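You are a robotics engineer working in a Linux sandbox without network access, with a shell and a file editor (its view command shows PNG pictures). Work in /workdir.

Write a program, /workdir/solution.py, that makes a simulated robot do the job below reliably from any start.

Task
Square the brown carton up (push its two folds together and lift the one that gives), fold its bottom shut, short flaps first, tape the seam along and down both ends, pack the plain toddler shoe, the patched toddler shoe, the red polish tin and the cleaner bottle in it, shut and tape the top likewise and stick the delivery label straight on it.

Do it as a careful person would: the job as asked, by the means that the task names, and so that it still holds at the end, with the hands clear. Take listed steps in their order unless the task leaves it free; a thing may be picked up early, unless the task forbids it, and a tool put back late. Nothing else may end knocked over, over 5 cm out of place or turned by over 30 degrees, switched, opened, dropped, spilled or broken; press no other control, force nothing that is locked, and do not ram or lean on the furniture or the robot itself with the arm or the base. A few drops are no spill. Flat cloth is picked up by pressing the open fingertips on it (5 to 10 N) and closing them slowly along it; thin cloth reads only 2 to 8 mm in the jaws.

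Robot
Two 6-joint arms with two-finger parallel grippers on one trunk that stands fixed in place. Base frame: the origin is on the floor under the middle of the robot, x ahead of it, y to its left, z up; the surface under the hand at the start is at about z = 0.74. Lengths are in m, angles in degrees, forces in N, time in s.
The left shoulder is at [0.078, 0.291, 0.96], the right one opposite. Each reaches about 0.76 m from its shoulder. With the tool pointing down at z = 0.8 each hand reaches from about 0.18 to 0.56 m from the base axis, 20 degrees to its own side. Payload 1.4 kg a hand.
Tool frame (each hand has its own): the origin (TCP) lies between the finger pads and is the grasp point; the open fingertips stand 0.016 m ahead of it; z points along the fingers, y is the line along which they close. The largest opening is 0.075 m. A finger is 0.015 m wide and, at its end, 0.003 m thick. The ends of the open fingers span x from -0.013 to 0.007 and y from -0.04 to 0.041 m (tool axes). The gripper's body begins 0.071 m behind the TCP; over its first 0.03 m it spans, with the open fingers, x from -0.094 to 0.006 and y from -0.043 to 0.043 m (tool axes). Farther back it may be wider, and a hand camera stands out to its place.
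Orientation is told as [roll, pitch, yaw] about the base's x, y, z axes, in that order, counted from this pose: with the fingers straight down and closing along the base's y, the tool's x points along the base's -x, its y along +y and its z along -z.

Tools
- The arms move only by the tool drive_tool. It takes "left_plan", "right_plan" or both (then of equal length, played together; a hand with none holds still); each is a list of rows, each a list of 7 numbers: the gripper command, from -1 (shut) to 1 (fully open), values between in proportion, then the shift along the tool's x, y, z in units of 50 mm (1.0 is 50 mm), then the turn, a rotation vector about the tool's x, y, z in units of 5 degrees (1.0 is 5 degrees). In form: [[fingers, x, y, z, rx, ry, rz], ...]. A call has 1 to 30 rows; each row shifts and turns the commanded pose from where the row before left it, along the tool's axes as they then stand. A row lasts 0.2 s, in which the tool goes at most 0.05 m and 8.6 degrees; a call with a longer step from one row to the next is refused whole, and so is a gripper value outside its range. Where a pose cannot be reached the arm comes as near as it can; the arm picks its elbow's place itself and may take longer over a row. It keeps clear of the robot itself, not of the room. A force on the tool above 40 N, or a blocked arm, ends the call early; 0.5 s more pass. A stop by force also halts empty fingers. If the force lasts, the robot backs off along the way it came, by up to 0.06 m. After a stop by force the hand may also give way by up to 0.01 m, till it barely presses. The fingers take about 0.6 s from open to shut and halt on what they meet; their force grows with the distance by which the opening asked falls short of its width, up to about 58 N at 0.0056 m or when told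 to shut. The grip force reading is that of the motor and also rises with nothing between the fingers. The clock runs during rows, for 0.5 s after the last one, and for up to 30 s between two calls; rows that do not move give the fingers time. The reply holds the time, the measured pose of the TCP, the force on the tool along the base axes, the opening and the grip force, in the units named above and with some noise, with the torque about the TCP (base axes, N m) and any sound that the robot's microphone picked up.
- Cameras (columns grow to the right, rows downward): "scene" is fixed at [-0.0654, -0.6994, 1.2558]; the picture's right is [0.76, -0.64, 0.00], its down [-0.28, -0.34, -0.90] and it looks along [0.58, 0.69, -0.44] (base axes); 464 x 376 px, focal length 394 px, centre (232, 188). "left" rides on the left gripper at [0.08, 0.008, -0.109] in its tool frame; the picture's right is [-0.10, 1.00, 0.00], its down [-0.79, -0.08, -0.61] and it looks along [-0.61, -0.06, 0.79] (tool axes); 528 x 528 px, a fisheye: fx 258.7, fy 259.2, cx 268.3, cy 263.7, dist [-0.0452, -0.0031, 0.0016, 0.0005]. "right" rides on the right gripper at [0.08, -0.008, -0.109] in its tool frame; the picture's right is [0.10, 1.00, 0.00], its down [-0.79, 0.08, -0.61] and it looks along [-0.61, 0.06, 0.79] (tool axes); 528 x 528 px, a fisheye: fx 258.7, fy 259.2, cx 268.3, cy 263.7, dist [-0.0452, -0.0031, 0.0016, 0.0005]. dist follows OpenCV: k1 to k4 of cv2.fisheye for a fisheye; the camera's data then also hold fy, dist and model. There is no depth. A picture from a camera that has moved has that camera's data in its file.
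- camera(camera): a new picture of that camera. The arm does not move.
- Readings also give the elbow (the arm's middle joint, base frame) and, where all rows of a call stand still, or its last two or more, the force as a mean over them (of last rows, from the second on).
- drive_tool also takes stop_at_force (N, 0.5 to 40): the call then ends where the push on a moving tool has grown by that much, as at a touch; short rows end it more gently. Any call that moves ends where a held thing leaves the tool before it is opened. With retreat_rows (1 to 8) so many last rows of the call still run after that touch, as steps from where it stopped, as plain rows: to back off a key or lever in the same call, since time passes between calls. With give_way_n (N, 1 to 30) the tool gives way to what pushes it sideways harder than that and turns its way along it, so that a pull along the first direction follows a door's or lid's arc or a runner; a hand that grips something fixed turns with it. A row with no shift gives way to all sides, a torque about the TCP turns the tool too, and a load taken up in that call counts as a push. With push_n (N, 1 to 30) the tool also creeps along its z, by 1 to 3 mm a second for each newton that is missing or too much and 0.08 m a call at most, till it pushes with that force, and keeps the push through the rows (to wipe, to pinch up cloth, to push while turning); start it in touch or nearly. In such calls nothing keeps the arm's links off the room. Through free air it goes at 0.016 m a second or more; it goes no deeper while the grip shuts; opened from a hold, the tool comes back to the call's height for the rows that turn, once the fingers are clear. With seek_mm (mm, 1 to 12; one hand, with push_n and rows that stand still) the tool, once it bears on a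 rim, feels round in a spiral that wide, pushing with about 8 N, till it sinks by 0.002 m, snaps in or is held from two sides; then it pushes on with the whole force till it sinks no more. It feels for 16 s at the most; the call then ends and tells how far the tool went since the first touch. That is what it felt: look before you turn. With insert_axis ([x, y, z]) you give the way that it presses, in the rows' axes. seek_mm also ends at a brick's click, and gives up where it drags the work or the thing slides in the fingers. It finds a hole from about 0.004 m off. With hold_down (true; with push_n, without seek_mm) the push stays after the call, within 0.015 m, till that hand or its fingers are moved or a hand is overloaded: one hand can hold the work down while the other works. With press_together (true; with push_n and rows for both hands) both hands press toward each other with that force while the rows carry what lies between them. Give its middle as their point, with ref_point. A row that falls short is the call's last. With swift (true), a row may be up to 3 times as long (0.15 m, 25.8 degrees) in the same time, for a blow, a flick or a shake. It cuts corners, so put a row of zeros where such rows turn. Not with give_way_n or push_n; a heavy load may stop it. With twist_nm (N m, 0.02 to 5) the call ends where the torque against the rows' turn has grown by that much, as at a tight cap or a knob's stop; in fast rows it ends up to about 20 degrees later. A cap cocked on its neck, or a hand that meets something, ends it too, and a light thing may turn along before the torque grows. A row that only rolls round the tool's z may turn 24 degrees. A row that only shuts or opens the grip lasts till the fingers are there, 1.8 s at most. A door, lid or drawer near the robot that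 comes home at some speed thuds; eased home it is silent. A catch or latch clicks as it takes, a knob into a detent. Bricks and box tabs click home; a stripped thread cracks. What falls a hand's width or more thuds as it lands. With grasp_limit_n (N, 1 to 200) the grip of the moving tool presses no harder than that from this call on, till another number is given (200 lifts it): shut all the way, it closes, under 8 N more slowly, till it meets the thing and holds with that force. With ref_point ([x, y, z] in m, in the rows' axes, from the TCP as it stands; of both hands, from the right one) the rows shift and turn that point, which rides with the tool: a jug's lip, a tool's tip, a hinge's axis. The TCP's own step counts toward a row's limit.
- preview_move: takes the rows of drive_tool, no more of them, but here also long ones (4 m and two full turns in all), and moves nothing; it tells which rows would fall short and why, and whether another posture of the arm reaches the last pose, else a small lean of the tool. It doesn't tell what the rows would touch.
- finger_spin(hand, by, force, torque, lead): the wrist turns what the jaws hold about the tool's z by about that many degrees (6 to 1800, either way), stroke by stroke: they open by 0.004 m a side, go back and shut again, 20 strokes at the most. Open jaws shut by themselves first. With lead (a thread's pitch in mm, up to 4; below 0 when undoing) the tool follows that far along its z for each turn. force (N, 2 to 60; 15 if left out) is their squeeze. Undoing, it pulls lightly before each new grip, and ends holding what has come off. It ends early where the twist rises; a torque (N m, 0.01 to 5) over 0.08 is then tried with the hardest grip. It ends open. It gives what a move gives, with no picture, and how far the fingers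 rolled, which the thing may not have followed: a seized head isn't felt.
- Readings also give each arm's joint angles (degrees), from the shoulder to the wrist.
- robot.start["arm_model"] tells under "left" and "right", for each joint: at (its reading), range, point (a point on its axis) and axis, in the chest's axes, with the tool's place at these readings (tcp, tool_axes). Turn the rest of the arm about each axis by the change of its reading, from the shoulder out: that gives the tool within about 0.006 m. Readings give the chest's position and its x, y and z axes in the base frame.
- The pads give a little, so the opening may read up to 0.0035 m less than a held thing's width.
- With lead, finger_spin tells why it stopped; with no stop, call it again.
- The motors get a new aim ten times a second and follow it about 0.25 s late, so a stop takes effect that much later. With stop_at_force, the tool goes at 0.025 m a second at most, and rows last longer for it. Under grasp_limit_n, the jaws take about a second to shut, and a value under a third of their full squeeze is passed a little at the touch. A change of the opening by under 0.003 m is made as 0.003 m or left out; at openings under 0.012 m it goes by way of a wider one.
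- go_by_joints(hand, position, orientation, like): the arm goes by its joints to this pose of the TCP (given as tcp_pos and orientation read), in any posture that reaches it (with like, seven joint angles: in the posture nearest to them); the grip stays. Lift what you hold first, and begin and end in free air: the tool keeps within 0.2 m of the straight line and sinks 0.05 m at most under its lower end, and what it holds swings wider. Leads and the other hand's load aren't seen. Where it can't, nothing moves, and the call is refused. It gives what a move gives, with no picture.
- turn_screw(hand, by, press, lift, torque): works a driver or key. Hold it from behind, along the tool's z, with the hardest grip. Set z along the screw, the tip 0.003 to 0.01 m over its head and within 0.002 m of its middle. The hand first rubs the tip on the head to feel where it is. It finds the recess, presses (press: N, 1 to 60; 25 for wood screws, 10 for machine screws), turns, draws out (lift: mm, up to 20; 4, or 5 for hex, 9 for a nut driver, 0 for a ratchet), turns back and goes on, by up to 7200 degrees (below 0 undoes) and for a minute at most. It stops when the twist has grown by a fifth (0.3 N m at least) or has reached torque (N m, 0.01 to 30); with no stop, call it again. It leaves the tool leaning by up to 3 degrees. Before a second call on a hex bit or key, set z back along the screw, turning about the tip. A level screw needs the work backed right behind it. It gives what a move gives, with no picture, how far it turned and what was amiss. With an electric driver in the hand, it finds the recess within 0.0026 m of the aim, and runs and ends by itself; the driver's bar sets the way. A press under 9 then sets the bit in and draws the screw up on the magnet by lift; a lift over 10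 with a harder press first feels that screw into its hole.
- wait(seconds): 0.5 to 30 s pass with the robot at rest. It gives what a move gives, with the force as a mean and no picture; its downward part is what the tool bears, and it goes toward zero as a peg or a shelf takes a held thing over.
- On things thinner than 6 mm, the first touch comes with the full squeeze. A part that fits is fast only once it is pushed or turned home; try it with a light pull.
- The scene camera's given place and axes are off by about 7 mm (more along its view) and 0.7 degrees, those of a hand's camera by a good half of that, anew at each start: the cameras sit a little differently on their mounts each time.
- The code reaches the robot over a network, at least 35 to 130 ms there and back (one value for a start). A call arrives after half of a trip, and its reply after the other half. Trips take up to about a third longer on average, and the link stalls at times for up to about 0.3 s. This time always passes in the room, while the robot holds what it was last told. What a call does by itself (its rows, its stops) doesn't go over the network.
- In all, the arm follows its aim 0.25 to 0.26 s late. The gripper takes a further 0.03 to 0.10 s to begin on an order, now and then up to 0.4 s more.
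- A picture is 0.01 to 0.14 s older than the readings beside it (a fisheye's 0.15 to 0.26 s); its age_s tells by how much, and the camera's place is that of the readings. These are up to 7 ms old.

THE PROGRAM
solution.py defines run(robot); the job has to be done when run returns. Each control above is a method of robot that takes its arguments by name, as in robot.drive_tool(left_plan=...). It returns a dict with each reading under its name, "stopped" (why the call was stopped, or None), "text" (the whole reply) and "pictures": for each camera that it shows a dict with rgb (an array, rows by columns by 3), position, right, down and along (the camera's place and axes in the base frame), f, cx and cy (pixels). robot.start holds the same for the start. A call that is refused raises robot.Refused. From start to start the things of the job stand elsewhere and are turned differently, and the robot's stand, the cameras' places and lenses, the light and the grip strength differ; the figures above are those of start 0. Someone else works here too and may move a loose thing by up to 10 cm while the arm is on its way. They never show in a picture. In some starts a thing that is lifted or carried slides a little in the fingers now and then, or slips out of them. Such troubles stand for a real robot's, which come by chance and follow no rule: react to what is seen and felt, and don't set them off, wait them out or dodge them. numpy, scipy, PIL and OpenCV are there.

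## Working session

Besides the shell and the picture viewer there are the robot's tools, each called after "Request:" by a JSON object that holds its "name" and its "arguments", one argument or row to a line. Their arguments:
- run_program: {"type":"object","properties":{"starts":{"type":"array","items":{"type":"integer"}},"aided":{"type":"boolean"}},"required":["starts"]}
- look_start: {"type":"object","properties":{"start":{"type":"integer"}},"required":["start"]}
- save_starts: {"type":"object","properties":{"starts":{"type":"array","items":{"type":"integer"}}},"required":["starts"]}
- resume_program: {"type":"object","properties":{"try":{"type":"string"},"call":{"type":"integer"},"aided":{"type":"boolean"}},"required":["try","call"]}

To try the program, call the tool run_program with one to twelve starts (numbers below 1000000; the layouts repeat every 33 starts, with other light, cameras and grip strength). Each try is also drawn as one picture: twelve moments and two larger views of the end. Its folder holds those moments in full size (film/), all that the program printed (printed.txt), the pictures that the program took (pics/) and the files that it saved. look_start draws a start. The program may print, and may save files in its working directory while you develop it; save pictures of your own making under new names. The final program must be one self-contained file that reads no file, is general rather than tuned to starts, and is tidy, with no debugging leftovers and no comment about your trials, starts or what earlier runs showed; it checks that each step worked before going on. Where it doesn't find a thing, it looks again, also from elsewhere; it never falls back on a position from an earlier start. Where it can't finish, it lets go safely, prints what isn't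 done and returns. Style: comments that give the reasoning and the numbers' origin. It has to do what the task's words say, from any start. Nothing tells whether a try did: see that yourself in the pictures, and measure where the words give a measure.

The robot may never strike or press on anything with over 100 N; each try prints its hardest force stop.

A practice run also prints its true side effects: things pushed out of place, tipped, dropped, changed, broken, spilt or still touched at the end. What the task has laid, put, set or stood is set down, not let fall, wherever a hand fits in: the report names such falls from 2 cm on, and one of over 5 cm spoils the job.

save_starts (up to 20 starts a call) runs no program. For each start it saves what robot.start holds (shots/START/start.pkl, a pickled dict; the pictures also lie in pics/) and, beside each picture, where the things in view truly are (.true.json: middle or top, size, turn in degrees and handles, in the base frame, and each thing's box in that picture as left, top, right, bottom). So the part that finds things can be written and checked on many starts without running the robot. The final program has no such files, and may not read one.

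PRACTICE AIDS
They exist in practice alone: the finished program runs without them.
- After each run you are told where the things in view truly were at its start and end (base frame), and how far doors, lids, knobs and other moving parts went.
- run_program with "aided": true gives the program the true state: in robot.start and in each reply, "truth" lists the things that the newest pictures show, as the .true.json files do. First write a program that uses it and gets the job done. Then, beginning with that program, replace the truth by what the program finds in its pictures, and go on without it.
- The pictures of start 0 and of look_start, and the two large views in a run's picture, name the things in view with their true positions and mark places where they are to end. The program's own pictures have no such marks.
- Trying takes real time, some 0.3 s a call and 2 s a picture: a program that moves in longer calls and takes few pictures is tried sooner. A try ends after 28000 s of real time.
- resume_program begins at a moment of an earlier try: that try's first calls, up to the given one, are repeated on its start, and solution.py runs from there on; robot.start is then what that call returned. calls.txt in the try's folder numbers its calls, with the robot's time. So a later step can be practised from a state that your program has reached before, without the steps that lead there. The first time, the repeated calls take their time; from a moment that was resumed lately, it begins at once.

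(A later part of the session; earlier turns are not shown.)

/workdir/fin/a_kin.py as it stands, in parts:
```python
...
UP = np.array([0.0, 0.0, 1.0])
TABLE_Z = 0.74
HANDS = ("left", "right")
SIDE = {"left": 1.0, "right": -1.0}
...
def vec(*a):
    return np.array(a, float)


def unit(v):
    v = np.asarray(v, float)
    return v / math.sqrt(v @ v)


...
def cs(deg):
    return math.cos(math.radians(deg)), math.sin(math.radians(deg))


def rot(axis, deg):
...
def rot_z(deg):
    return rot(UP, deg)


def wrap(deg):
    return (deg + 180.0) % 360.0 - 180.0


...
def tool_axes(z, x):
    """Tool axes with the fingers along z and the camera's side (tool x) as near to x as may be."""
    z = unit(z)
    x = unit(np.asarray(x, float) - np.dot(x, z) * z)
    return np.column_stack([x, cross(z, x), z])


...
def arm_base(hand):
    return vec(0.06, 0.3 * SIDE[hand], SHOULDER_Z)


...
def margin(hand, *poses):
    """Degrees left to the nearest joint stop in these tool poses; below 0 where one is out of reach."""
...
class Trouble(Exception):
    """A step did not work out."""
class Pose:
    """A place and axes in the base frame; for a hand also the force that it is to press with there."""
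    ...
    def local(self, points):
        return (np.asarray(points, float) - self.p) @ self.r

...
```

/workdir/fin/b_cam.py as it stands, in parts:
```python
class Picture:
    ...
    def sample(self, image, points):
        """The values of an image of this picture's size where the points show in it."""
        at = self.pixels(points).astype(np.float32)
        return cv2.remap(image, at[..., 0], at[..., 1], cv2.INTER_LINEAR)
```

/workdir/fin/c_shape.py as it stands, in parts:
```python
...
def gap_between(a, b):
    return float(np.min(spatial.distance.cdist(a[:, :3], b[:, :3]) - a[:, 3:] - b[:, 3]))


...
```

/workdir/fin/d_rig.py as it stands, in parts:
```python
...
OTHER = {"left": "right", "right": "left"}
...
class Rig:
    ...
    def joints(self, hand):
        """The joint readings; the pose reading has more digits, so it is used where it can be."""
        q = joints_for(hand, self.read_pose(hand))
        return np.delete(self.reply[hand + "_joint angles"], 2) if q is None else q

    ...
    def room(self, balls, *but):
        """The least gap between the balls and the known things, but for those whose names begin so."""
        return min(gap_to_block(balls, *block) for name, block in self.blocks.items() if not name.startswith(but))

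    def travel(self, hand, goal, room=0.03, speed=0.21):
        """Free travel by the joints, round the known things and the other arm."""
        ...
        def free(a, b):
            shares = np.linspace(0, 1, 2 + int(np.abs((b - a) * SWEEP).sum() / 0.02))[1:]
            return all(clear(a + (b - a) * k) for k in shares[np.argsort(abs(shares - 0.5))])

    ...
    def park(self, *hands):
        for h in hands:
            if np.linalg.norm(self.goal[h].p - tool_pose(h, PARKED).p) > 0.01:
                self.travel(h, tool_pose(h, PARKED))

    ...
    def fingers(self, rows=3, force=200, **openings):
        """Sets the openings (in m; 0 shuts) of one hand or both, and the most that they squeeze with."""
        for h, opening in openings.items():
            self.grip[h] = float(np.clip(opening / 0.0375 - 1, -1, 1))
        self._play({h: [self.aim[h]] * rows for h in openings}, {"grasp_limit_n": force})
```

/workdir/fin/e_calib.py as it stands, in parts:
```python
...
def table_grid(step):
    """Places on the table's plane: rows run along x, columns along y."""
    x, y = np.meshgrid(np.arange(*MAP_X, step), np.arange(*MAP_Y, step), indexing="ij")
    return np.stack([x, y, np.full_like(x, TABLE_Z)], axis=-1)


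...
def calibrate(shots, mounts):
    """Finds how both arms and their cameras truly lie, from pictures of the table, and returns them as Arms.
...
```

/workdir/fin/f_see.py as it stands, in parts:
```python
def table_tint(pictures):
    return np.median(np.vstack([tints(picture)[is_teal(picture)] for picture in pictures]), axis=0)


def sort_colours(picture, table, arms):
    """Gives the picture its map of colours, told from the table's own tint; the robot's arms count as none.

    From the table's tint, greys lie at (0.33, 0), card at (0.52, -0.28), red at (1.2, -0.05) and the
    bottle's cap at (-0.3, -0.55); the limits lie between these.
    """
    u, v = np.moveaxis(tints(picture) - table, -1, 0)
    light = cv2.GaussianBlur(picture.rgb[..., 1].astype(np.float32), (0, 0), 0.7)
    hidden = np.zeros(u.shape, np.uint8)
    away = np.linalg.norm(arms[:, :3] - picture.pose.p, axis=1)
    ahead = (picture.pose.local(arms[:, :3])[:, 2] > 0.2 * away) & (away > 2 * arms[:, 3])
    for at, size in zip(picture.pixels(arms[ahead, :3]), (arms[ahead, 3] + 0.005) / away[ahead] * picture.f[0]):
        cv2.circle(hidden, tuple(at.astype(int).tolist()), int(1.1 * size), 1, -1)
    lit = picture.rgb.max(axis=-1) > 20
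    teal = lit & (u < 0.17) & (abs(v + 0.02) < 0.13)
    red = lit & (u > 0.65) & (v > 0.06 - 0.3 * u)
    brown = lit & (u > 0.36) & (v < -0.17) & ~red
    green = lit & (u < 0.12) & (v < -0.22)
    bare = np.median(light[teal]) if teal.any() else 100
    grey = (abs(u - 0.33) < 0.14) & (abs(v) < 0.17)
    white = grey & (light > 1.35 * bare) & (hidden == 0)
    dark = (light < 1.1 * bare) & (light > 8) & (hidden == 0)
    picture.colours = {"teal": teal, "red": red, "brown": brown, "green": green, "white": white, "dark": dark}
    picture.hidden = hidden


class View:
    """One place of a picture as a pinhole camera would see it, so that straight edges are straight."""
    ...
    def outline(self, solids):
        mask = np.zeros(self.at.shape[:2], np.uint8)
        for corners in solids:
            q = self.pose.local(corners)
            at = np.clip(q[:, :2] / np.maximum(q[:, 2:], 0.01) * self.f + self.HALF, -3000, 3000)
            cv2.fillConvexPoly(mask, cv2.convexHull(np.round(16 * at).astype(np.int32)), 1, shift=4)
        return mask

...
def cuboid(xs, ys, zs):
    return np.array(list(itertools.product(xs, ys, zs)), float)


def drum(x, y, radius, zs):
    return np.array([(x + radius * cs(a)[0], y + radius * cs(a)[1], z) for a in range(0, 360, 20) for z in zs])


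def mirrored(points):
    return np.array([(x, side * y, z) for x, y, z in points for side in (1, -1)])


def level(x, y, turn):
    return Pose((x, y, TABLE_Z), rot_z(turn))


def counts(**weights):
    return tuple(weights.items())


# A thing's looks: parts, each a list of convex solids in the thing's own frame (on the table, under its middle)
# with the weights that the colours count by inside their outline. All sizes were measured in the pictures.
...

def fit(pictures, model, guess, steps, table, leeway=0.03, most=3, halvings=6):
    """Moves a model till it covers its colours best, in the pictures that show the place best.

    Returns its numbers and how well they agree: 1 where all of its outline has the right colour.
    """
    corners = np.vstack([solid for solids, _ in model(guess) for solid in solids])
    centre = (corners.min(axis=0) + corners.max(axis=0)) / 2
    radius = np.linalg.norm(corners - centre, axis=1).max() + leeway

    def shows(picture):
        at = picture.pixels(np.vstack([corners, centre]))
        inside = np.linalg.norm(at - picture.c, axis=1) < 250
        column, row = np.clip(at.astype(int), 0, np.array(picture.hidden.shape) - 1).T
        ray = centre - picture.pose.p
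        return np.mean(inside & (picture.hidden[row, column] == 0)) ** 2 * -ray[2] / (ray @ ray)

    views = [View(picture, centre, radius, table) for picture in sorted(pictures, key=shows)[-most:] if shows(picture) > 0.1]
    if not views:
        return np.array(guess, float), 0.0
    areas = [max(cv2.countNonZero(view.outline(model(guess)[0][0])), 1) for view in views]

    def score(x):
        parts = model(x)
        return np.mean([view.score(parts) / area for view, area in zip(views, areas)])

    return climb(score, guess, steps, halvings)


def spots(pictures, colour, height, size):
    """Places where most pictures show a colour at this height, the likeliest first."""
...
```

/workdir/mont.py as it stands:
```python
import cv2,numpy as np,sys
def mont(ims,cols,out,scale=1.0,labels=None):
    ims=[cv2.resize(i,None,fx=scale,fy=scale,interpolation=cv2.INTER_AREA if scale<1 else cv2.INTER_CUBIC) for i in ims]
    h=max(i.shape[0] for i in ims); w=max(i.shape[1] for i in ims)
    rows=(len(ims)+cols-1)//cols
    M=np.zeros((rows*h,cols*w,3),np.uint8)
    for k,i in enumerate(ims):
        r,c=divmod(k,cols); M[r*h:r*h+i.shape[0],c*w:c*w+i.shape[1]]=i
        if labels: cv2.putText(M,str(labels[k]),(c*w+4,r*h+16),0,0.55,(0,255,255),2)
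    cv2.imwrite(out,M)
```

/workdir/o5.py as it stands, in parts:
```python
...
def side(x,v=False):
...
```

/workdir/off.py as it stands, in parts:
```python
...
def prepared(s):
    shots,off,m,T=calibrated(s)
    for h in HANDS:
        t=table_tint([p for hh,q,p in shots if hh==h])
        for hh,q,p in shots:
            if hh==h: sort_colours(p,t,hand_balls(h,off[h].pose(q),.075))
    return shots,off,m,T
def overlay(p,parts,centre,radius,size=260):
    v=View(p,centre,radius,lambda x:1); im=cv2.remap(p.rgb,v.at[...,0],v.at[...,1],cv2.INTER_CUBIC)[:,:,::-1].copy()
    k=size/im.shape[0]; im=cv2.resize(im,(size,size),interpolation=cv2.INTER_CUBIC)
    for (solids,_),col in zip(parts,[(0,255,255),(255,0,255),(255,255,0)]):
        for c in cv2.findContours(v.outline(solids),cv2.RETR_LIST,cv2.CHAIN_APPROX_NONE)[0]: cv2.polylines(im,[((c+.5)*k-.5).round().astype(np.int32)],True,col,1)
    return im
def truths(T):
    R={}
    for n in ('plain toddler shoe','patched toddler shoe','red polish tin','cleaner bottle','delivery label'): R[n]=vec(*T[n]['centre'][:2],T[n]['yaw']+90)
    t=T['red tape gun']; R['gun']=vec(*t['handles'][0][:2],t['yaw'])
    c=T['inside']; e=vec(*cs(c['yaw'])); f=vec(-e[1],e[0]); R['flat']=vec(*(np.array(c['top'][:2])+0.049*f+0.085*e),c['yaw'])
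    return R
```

View /workdir/v/m1.png

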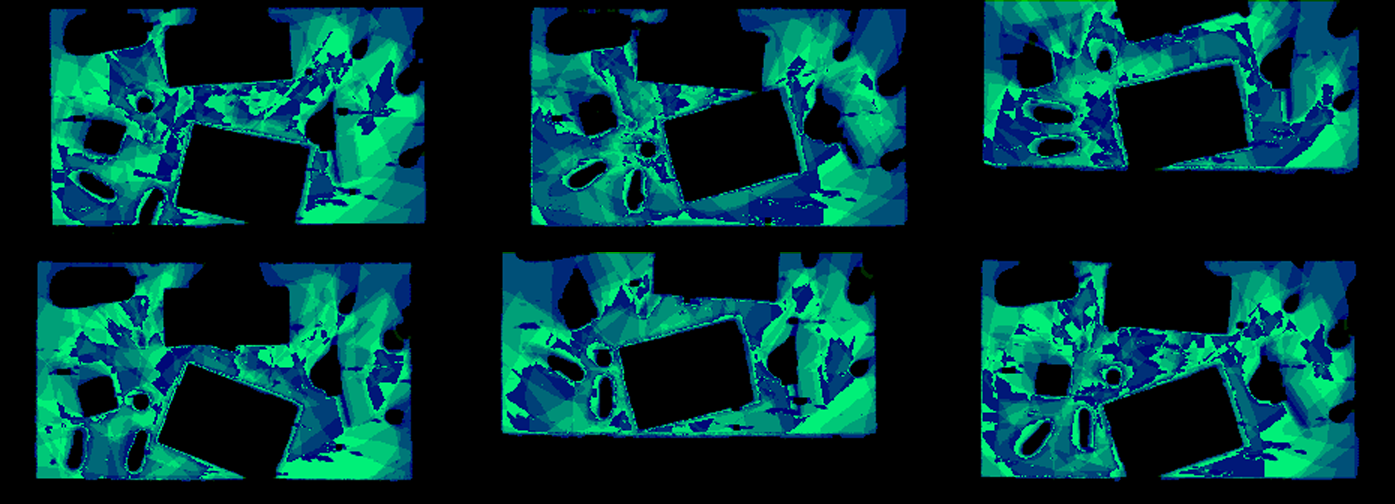

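```bash
cd /workdir && python3 - <<'E' 2>/dev/null
exec(open('off.py').read())
shots,arms,_,T=prepared(19); P=[p for _,_,p in shots]
res=[]
for lean in range(15,55,3):
  for x0 in np.arange(.58,.64,.005):
    a,b=np.meshgrid(np.arange(.03,.22,.003),np.arange(-.3,-.05,.003)); g=np.stack([x0+a*cs(lean)[1],b,.74+a*cs(lean)[0]],-1)
    I=[p.sample(p.rgb[...,2].astype('float32'),g) for p in P]; ok=[(p.sample(p.hidden,g)==0)&(i>25) for p,i in zip(P,I)]
    res.append((round(np.nanmean([np.corrcoef(I[i][ok[i]&ok[j]],I[j][ok[i]&ok[j]])[0,1] for i,j in itertools.combinations(range(18),2) if (ok[i]&ok[j]).mean()>.5]),2),lean,round(x0,3)))
print(sorted(res)[-3:])
ims=[]
for i in (11,14):
    p=P[i]; c=vec(.37,-.73,.80); v=View(p,c,.13,lambda x:1)
    ims.append(overlay(p,[([drum(.37,-.73,.03,(.74,.74+h))],0) for h in (.001,.08,.16)],c,.14,300))
for i in (0,1,10,17):
    p=P[i]; ims.append(overlay(p,[([cuboid((.6,),(-.38,.04),(.74,))*1.0+0],0),([np.array([(.6+a*cs(33)[1],y,.74+a*cs(33)[0]) for a in (0,.3) for y in (-.38,.04)])],0)],vec(.68,-.17,.86),.3,300))
mont(ims,6,'v/m1.png')
E
```

```text
[(np.float64(0.93), 27, np.float64(0.605)), (np.float64(0.93), 30, np.float64(0.595)), (np.float64(0.95), 30, np.float64(0.6))]
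```

View /workdir/v/m1.png

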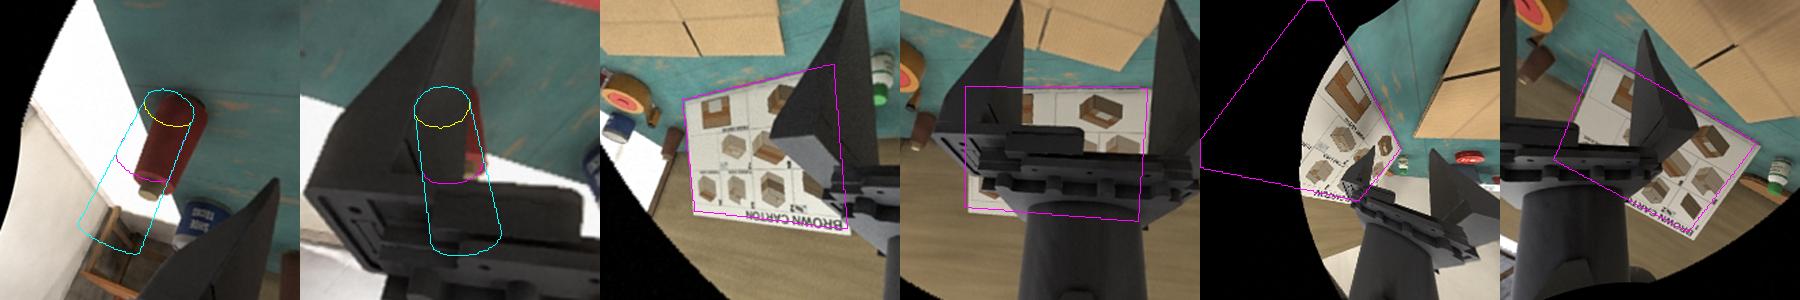

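```bash
cd /workdir && python3 - <<'E'
s=open('fin/f_see.py').read()
a=s.index("# A thing's looks"); b=s.index("def fit(")
s=s[:a]+'''# A thing, in its own frame (on the table, under its middle); all sizes were measured in the pictures.
# looks: parts, each a list of convex solids and the weights that the colours count by inside their outline.
# spot: the colour, height and size by which it is first spotted; turns: those to try; sure: the least agreement.
# bulk: boxes round it, each its middle and half its size.
Thing = collections.namedtuple("Thing", "looks spot turns sure bulk")
SHOE = Thing([([mirrored([(-0.072, 0.008, 0.003), (-0.058, 0.021, 0.003), (0.025, 0.0275, 0.003), (0.055, 0.024, 0.003),
                          (0.072, 0.009, 0.005), (0.06, 0.014, 0.018), (0.025, 0.018, 0.026), (-0.005, 0.006, 0.04),
                          (-0.055, 0.017, 0.039), (-0.068, 0.006, 0.042)])], counts(red=1, teal=-1)),
              # The opening, which is not red, tells the heel from the toe.
              ([mirrored([(-0.06, 0.005, 0.039), (-0.048, 0.012, 0.037), (-0.025, 0.012, 0.035)])], counts(red=-2))],
             ("red", 0.025, 0.06), range(0, 360, 45), 0.36, [((0, 0, 0.021), (0.072, 0.028, 0.021))])
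TIN = Thing([([drum(0, 0, 0.029, (0, 0.024))], counts(red=2, teal=-1)), ([drum(0, 0, 0.04, (0, 0.024))], counts(red=-1))],
            ("red", 0.02, 0.05), (0,), 0.5, [((0, 0, 0.012), (0.029, 0.029, 0.012))])
BOTTLE = Thing([([drum(0, 0, 0.019, (0, 0.058))], counts(white=0.3, green=0.3, teal=-0.6)),
                ([drum(0, 0, 0.012, (0.072, 0.089))], counts(green=2, teal=-1))],
               ("green", 0.082, 0.025), (0,), 0.3, [((0, 0, 0.0445), (0.019, 0.019, 0.0445))])
# The label lies on its feeder, 75 mm high, with its free end (-x) toward the robot.
LABEL = Thing([([cuboid((-0.057, 0.057), (-0.038, 0.038), (0.075,))], counts(white=1.6, dark=-0.7)),
               ([cuboid((-0.07, 0.072), (-0.053, 0.053), (0.075,))], counts(white=-0.6))],
              ("white", 0.075, 0.09), (-40, 0, 40), 0.45, [((0.027, 0, 0.037), (0.06, 0.06, 0.037))])
# The tape gun lies on its side; its frame is under the handle, with x toward the nose.
GUN = Thing([([cuboid((-0.0595, 0.07), (-0.011, 0.011), (0.012, 0.046)), drum(0.125, 0.026, 0.038, (0.056,))], counts(red=1, teal=-1)),
             ([drum(0.125, 0.026, 0.055, (0.006, 0.054)), drum(0.235, -0.035, 0.0125, (0.004, 0.054))], counts(teal=-1))],
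            ("red", 0.05, 0.06), range(-60, 121, 30), 0.55,
            [((0.005, 0, 0.029), (0.065, 0.012, 0.018)), ((0.125, 0.026, 0.029), (0.05, 0.055, 0.029)), ((0.21, -0.025, 0.029), (0.038, 0.023, 0.029))])
# The flat carton, with x along its walls to the robot's right. Its bottom flaps face the robot.
FLAT = Thing([([cuboid((-0.206, 0.206), (-0.1405, 0.1405), (0, 0.008))], counts(brown=1, teal=-1))],
             ("brown", 0.005, 0.25), (-120, -90, -60), 0.6, [((0, 0, 0.007), (0.207, 0.141, 0.007))])
THINGS = {"gun": GUN, "carton": FLAT, "label": LABEL, "first shoe": SHOE, "second shoe": SHOE, "tin": TIN, "bottle": BOTTLE}
GOODS = ("first shoe", "second shoe", "tin", "bottle")


def placed_looks(looks, pose):
    return [([pose.at(solid) for solid in solids], weights) for solids, weights in looks]


def bulk_blocks(thing, pose):
    return [(pose @ Pose(middle), np.array(half)) for middle, half in thing.bulk]


def bulk_balls(thing, pose):
    return np.vstack([block_balls(*block) for block in bulk_blocks(thing, pose)])


# The squared carton: creases 240 by 170 mm apart, walls 111 mm high, long flaps 85 and short ones 79 mm, board 4 mm.
# Its frame lies amid the walls, with x along the long walls (to the robot's left) and y toward the robot.
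LONG, SHORT, WALL, FLAP = 0.12, 0.085, 0.0555, 0.085
OUTSIDE = vec(0.124, 0.089)
OPEN, HALF_SHUT, SHUT = "open", "short flaps in", "shut"


class Carton:
    """The squared carton: where it is, whether it lies on a long wall, and how its two ends are."""

    def __init__(self, place, lying, lower, upper, shear=0.0):
        self.place, self.lying, self.lower, self.upper, self.shear = np.array(place, float), lying, lower, upper, shear
        self.below, self.above = (WALL + (0.0025 if end == SHUT else FLAP + 0.001) for end in (lower, upper))

    def frame(self):
        """On the table under the walls' middle."""
        return level(*self.place)

    def walls(self):
        """The walls' frame. When it lies, its upper end faces the robot."""
        if self.lying:
            return self.frame() @ Pose((0, 0, 0.004 + SHORT * cs(self.shear)[0]), rot(vec(1, 0, 0), -90))
        return self.frame() @ Pose((0, 0, self.below))

    def height(self):
        return self.below + self.above

    def block(self):
        half = vec(OUTSIDE[0] + abs(SHORT * cs(self.shear)[1]), OUTSIDE[1], self.height() / 2)
        return self.walls() @ Pose((0, 0, (self.above - self.below) / 2)), half

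    def looks(self):
        def plate(xs, ys, zs):
            corners = cuboid(xs, ys, zs)
            return corners + np.outer(corners[:, 1], (-cs(self.shear)[1], cs(self.shear)[0] - 1, 0))
        x, y = OUTSIDE
        ends = [-self.below + 0.006 * (self.lower == OPEN), self.above - 0.006 if self.upper == OPEN else WALL]
        solids = [plate((-x, x), (side * y, side * (y - 0.005)), (-self.below, self.above)) for side in (1, -1)]
        solids += [plate((side * x, side * (x - 0.005)), (-y, y), ends) for side in (1, -1)]
        solids += [plate((-x, x), (-y, y), (z,)) for z, end in ((-self.below, self.lower), (self.above, self.upper)) if end == SHUT]
        if self.upper == HALF_SHUT:
            solids += [plate((side * x, side * 0.043), (-y, y), (WALL,)) for side in (1, -1)]
        return placed_looks([(solids, counts(brown=1, teal=-1))], self.walls())

    def at(self, x):
        """The same carton at other numbers: its place, and its shear if there is a fourth."""
        return Carton(x[:3], self.lying, self.lower, self.upper, *x[3:])


'''+s[b:]
open('fin/f_see.py','w').write(s)
open('fin/c_shape.py','a').write('''

def block_balls(block, half):
    """Balls that fill a box."""
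    radius = max(min(half), 0.012)
    spans = [np.linspace(-1, 1, 2 + int(1.5 * (h - radius) / radius)) * (h - radius) if h > radius else (0,) for h in half]
    return np.array([(*block.at(middle), radius) for middle in itertools.product(*spans)])
''')
E
cat > fin/g_scene.py <<'E'


# Views for the first look round: the place looked at (x, y), from how far, how steeply down, swung by how much off
# the line from the shoulder, and rolled by how much. They cover the table, and differ enough in every joint to
# tell the arms' errors apart.
SURVEY = {"left": [(0.35, 0.25, 0.34, 85, 25, -40), (0.5, 0.15, 0.28, 85, 50, -40), (0.6, 0.05, 0.34, 40, 50, 0),
                   (0.45, -0.1, 0.4, 40, 50, -40), (0.4, 0.1, 0.4, 40, -25, -40), (0.35, 0.1, 0.28, 85, -50, 0),
                   (0.55, -0.1, 0.34, 60, -50, 40), (0.55, 0.25, 0.34, 50, -50, 40)],
          "right": [(0.6, -0.05, 0.34, 40, 50, 0), (0.4, -0.55, 0.34, 40, 50, 0), (0.6, -0.55, 0.4, 40, 25, -40),
                    (0.5, -0.5, 0.28, 85, 50, -40), (0.35, -0.5, 0.4, 60, 25, 40), (0.45, -0.15, 0.28, 72, -25, 0),
                    (0.6, -0.35, 0.4, 40, -50, 40), (0.45, -0.4, 0.4, 40, -25, -40)]}
CELL = 0.005  # of the table's map


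def view_pose(hand, target, distance, down, swing, roll=0.0):
    """The hand's pose whose camera has the target 14 degrees above its picture's middle, clear of the fingers."""
    out = rot_z(swing) @ unit((target - arm_base(hand)) * vec(1, 1, 0))
    ray = out * cs(down)[0] - UP * cs(down)[1]
    c, s = cs(down - 14 + 37.6)  # the camera looks 37.6 degrees off the fingers' line
    r = rot(ray, roll) @ tool_axes(out * c - UP * s, -out * s - UP * c)
    return Pose(target - distance * ray - r @ vec(0.08, 0.008 * SIDE[hand], -0.109), r)


class Scene:
    """What the hands' cameras have found out about the table and the things on it."""

    def __init__(self, rig):
        self.rig, self.places, self.tint = rig, {}, {}
        self.carton = None  # once it is squared
        self.free = np.ones(table_grid(CELL).shape[:2], bool)  # table without clutter
        self.edge = 0.0  # the table's near edge

    def on_table(self, points):
        cells = np.round((points[..., :2] - (MAP_X[0], MAP_Y[0])) / CELL).astype(int)
        inside = np.clip(cells, 0, np.array(self.free.shape) - 1)
        return self.free[inside[..., 0], inside[..., 1]] & np.all(cells == inside, axis=-1)

    def survey(self):
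        rig, shots, arms = self.rig, [], []
        rig.blocks["unseen things"] = (Pose((0.5, 0, TABLE_Z)), vec(1, 1, 0.095))
        rig.blocks["unseen back"] = (Pose((0.9, 0, TABLE_Z)), vec(0.22, 1, 0.4))

        def shoot(hand):
            picture = rig.picture(hand)
            shots.append((hand, rig.joints(hand), picture))
            arms.append(np.vstack([rig.balls(h) for h in HANDS]))

        for h in HANDS:
            shoot(h)
        rig.park(*HANDS)
        for h in HANDS:
            for x, y, *how in SURVEY[h]:
                rig.travel(h, view_pose(h, vec(x, y, TABLE_Z), *how))
                shoot(h)
            rig.park(h)
        rig.arms = calibrate(shots, {h: rig.arms[h].mount for h in HANDS})
        self.tint = {h: table_tint([picture for hand, _, picture in shots if hand == h]) for h in HANDS}
        pictures = [picture for _, _, picture in shots]
        for (h, _, picture), balls in zip(shots, arms):
            sort_colours(picture, self.tint[h], balls)
        for name in THINGS:
            self.locate(name, "right" if name in ("gun", "carton") else "left", pictures)
        self.map_table(pictures)
        del rig.blocks["unseen things"], rig.blocks["unseen back"]

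    def map_table(self, pictures):
        """The table is where any picture shows its paint; what else stands on it is clutter to keep clear of."""
        grid = table_grid(CELL)
        bare = np.any([picture.sample(picture.colours["paint"].astype(np.uint8), grid)
                       * (np.linalg.norm(grid - picture.pose.p, axis=-1) < 0.75) for picture in pictures], axis=0)
        bare = ndimage.binary_opening(ndimage.binary_closing(bare, np.ones((4, 4))), np.ones((3, 3)))
        rows, columns = np.flatnonzero(bare.sum(axis=1) > 30), np.flatnonzero(bare.sum(axis=0) > 15)
        self.edge = grid[rows[0], 0, 0]
        self.free[:] = False
        self.free[rows[0]:rows[-1] + 1, columns[0]:columns[-1] + 1] = True
        clutter = self.free & ~bare
        for name, place in self.places.items():
            for block, half in bulk_blocks(THINGS[name], level(*place)):
                # A thing also hides the table beside it, the more the higher it is.
                clutter &= np.any(abs(block.local(grid)[..., :2]) > half[:2] + 0.012 + 2 * half[2], axis=-1)
        pieces, count = ndimage.label(ndimage.binary_opening(clutter, np.ones((4, 4))))
        for n in range(1, count + 1):
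            middle, size, turn = cv2.minAreaRect(grid[pieces == n][:, :2].astype(np.float32))
            if abs(wrap(turn)) > 45:
                size, turn = size[::-1], turn - 90 * np.sign(turn)
            foot, half = level(*middle, turn), np.array(size) / 2 + 0.005
            if half[1] > 0.17 and abs(middle[1] + 0.15) < 0.2:  # the instruction card, which leans back by 30 degrees
                self.rig.blocks[f"clutter {n}"] = (foot @ Pose((-half[0], 0, 0), rot(vec(0, 1, 0), 29)) @ Pose((0.1, 0, 0.1)), vec(0.1, half[1], 0.23))
            else:
                self.rig.blocks[f"clutter {n}"] = (foot, vec(*half, 0.11))
            log("   clutter", np.round(middle, 2), half.round(2), round(turn))
        self.free &= ~ndimage.binary_dilation(pieces > 0, iterations=2)
        log("   edge", self.edge)

    def look(self, hand):
        picture = self.rig.picture(hand)
        sort_colours(picture, self.tint[hand], np.vstack([self.rig.balls(h) for h in HANDS]))
        return picture

    def views(self, hand, target, distance, down):
        """Pictures of a place, one after the other, each from a new side."""
        rig, used = self.rig, []
        options = itertools.product((1, 1.2, 1.45, 1.7), (0, -12, 12, -24), (0, 25, -25, 50, -50))
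        for farther, steeper, swing in sorted(options, key=lambda o: 60 * o[0] + abs(o[1]) + 0.4 * abs(o[2])):
            pose = view_pose(hand, target, distance * farther, down + steeper, swing)
            if margin(hand, pose) < 5 or any(np.linalg.norm(pose.p - p) < 0.1 for p in used):
                continue
            balls = rig.balls(hand, pose)
            if min(rig.room(balls), gap_between(balls, rig.balls(OTHER[hand]))) > 0.03:
                used.append(pose.p)
                rig.travel(hand, pose)
                yield self.look(hand)

    def put(self, name, place):
        self.places[name] = np.array(place, float)
        for i, block in enumerate(bulk_blocks(THINGS[name], level(*place))):
            self.rig.blocks[f"{name} {i}"] = block

    def remove(self, name):
        """The thing has left the table, or is about to."""
        self.rig.blocks = {key: block for key, block in self.rig.blocks.items() if not key.startswith(name)}

    def search(self, name, pictures):
        """Looks for a thing in the pictures: first where it was, then all over. Notes its place if it is found."""
        thing = THINGS[name]
        colour, height, size = thing.spot
        steps = vec(size / 5, size / 5, 10 * (len(thing.turns) > 1))

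        def fitted(guess, **how):
            return fit(pictures, lambda x: placed_looks(thing.looks, level(*x)), guess, steps, self.on_table, **how)

        place, agrees = fitted(self.places[name]) if name in self.places else (None, 0)
        if agrees < thing.sure or np.linalg.norm((place - self.places[name])[:2]) > 0.015:
            others = [block for key, block in self.rig.blocks.items() if key.startswith(tuple(THINGS)) and not key.startswith(name)]
            seen = [at for at in spots(pictures, colour, height, size)
                    if all(np.any(abs(block.local((*at, 0))[:2]) > half[:2]) for block, half in others)]
            middle = np.array(thing.bulk[len(thing.bulk) // 2][0])
            tries = [fitted((*(at - (rot_z(turn) @ middle)[:2]), turn), leeway=0.05, halvings=3) for at in seen[:8] for turn in thing.turns]
            if tries:
                place, agrees = max(fitted(max(tries, key=lambda t: t[1])[0]), (place, agrees), key=lambda t: t[1])
        log("   search", name, compare(name, place), "q%.2f" % agrees)
        if agrees >= thing.sure:
            self.put(name, place)
        return agrees >= thing.sure

    def locate(self, name, hand, pictures=()):
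        """Finds a thing in the pictures, or else in new ones: of where it was, then of the whole table."""
        def more():
            if name in self.places:
                middle = level(*self.places[name]).at(THINGS[name].bulk[len(THINGS[name].bulk) // 2][0])
                yield from itertools.islice(self.views(hand, middle, 0.15 + 1.2 * THINGS[name].spot[2], 68), 2)
            for h in (hand, OTHER[hand]):
                self.rig.park(OTHER[h])
                for x, y in ((0.4, 0.0), (0.6, 0.05), (0.55, 0.3 * SIDE[h]), (0.35, 0.3 * SIDE[h]), (0.45, 0.55 * SIDE[h])):
                    yield from itertools.islice(self.views(h, vec(x, y - 0.1 * (h == "right"), TABLE_Z), 0.32, 60), 1)
            self.rig.park(OTHER[hand])

        if not (pictures and self.search(name, pictures)):
            pictures = []
            for picture in more():
                pictures.append(picture)
                if self.search(name, pictures):
                    break
            else:
                raise Trouble(f"the {name} is not to be seen")
        return level(*self.places[name])

    def set_carton(self, carton):
        self.remove("carton")
        self.carton, self.rig.blocks["carton"] = carton, carton.block()

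    def carton_pictures(self, *hands):
        """Two pictures of the carton, low enough to show where it meets the table."""
        pictures = []
        for h in hands:
            pictures += itertools.islice(self.views(h, self.carton.block()[0].p - 0.03 * UP, 0.36, 45), 2 // len(hands))
        return pictures

    def fit_carton(self, pictures, carton, shear_step=0.0):
        x = (*carton.place, carton.shear)
        for steps in ((0.02, 0.02, 6, 0), (0.006, 0.006, 2, shear_step)):
            x, agrees = fit(pictures, lambda x: carton.at(x).looks(), x, steps, self.on_table, leeway=0.04, most=4, halvings=4)
        log("   carton", compare("box", carton.at(x)), "q%.2f" % agrees)
        return carton.at(x), agrees

    def locate_carton(self, *hands, shear_step=0.0):
        carton, agrees = self.fit_carton(self.carton_pictures(*hands), self.carton, shear_step)
        self.set_carton(carton)
        return carton
E
python3 - <<'E'
s=open('/workdir/fin/f_see.py').read()
s=s.replace('''    picture.colours = {"teal": teal, "red": red, "brown": brown, "green": green, "white": white, "dark": dark}
''','''    # Scuffed paint lies on the line from the table's tint toward (0.33, -0.1).
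    paint = ndimage.binary_opening(lit & (u < 0.25) & (abs(v + 0.3 * np.maximum(u, 0)) < 0.06) & (hidden == 0), np.ones((3, 3)))
    picture.colours = {"teal": teal, "paint": paint, "red": red, "brown": brown, "green": green, "white": white, "dark": dark}
''')
open('/workdir/fin/f_see.py','w').write(s)
E
cat > t_find.py <<'E'
exec(open('off.py').read())
NM={'first shoe':['plain toddler shoe','patched toddler shoe'],'second shoe':['plain toddler shoe','patched toddler shoe'],'tin':['red polish tin'],'bottle':['cleaner bottle'],'label':['delivery label'],'gun':['gun'],'carton':['flat']}
def compare(name,x):
    if x is None: return None
    d=min((x-R[n] for n in NM[name]),key=lambda d:np.linalg.norm(d[:2])); return '%d %d %.0f'%(*np.round(d[:2]*1000),wrap(d[2])*(name not in('tin','bottle')))
def log(*a): print(*[str(x).strip() for x in a if 'search' not in str(x)],end=' | ')
for s in (7,13,15,19,21,31):
    shots,off,m,T=prepared(s); R=truths(T); t=time.time(); P=[p for _,_,p in shots]
    sc=Scene(type('R',(),{'blocks':{}})())
    for n in THINGS: sc.search(n,P)
    print(); sc.map_table(P); print(round(time.time()-t,1))
E
python3 t_find.py
```

```text
gun 10 4 1 q0.81 | carton 6 -2 1 q0.87 | label 89 248 32 q0.28 | first shoe 2 2 -0 q0.55 | second shoe 2 1 -0 q0.48 | tin 2 3 0 q0.83 | bottle 2 2 0 q1.04 | 
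clutter [ 0.4  -0.78] [0.03 0.06] 27 | clutter [0.46 0.27] [0.06 0.05] 0 | clutter [0.52 0.33] [0.01 0.02] 0 | clutter [ 0.72 -0.8 ] [0.12 0.05] -21 | clutter [ 0.77 -0.16] [0.13 0.21] 4 | clutter [ 0.75 -0.6 ] [0.03 0.03] 0 | clutter [0.81 0.24] [0.08 0.15] 0 | edge 0.1650000000000001 | 6.0
gun 2 2 -1 q0.77 | carton 1 -1 -0 q0.88 | label 1 0 -1 q0.95 | first shoe 99 -847 79 q0.45 | second shoe 0 2 -1 q0.53 | tin 1 1 0 q0.86 | bottle 1 0 0 q1.00 | 
clutter [ 0.18 -0.41] [0.02 0.01] 0 | clutter [0.28 0.03] [0.07 0.03] 0 | clutter [ 0.69 -0.83] [0.09 0.05] 0 | clutter [ 0.77 -0.04] [0.14 0.37] -4 | clutter [ 0.75 -0.66] [0.04 0.03] 0 | clutter [ 0.85 -0.7 ] [0.05 0.02] -14 | edge 0.1650000000000001 | 6.0
gun 0 -7 -0 q0.80 | carton 3 -10 1 q0.76 | label -232 -1031 -4 q0.70 | first shoe 184 -974 42 q0.63 | second shoe 7 -6 -3 q0.57 | tin 4 -10 -0 q0.63 | bottle 5 -10 -0 q0.54 | 
clutter [0.35 0.3 ] [0.01 0.04] 0 | clutter [0.35 0.4 ] [0.02 0.02] 0 | clutter [0.42 0.18] [0.03 0.06] 0 | clutter [0.72 0.29] [0.09 0.06] 0 | clutter [ 0.85 -0.24] [0.07 0.23] 0 | clutter [ 0.85 -0.78] [0.06 0.05] 0 | edge 0.34500000000000025 | 6.0
gun -2 1 -0 q0.83 | carton -5 -3 -0 q0.91 | label 67 -1020 80 q0.73 | first shoe -5 3 -2 q0.56 | second shoe 121 -885 -54 q0.61 | tin -5 0 0 q0.88 | bottle -3 -1 0 q0.93 | 
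clutter [0.25 0.14] [0.07 0.03] -11 | clutter [0.44 0.27] [0.06 0.06] 15 | clutter [0.52 0.38] [0.01 0.02] 0 | clutter [ 0.73 -0.16] [0.15 0.21] 0 | clutter [ 0.68 -0.73] [0.06 0.05] 0 | clutter [ 0.75 -0.56] [0.03 0.03] 0 | clutter [0.8  0.29] [0.07 0.15] 0 | edge 0.1600000000000001 | 5.9
gun 4 0 -0 q0.81 | carton 1 -1 1 q0.90 | label -307 292 -46 q0.36 | first shoe -1 1 0 q0.58 | second shoe -2 0 0 q0.48 | tin 0 0 0 q0.87 | bottle -1 0 0 q0.64 | 
clutter [ 0.33 -0.31] [0.01 0.01] 0 | clutter [ 0.53 -0.72] [0.03 0.03] 0 | clutter [0.76 0.23] [0.1  0.06] 21 | clutter [ 0.83 -0.73] [0.09 0.05] 0 | clutter [ 0.83 -0.24] [0.09 0.21] 0 | clutter [ 0.89 -0.55] [0.03 0.03] 0 | clutter [0.9  0.34] [0.02 0.07] 0 | edge 0.3000000000000002 | 6.2
gun 4 5 1 q0.78 | carton 1 1 0 q0.95 | label -144 369 32 q0.24 | first shoe 52 -847 101 q0.62 | second shoe 2 3 0 q0.54 | tin 0 2 0 q0.85 | bottle 1 2 -0 q0.91 | 
clutter [0.33 0.08] [0.06 0.02] 0 | clutter [0.49 0.19] [0.06 0.05] 0 | clutter [0.52 0.33] [0.01 0.02] 0 | clutter [ 0.7  -0.81] [0.13 0.05] -22 | clutter [ 0.77 -0.2 ] [0.12 0.21] 0 | clutter [ 0.67 -0.44] [0.01 0.01] 0 | clutter [ 0.75 -0.61] [0.03 0.03] 0 | clutter [0.81 0.24] [0.08 0.14] 0 | clutter [ 0.88 -0.63] [0.01 0.01] 0 | edge 0.1600000000000001 | 5.8
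```

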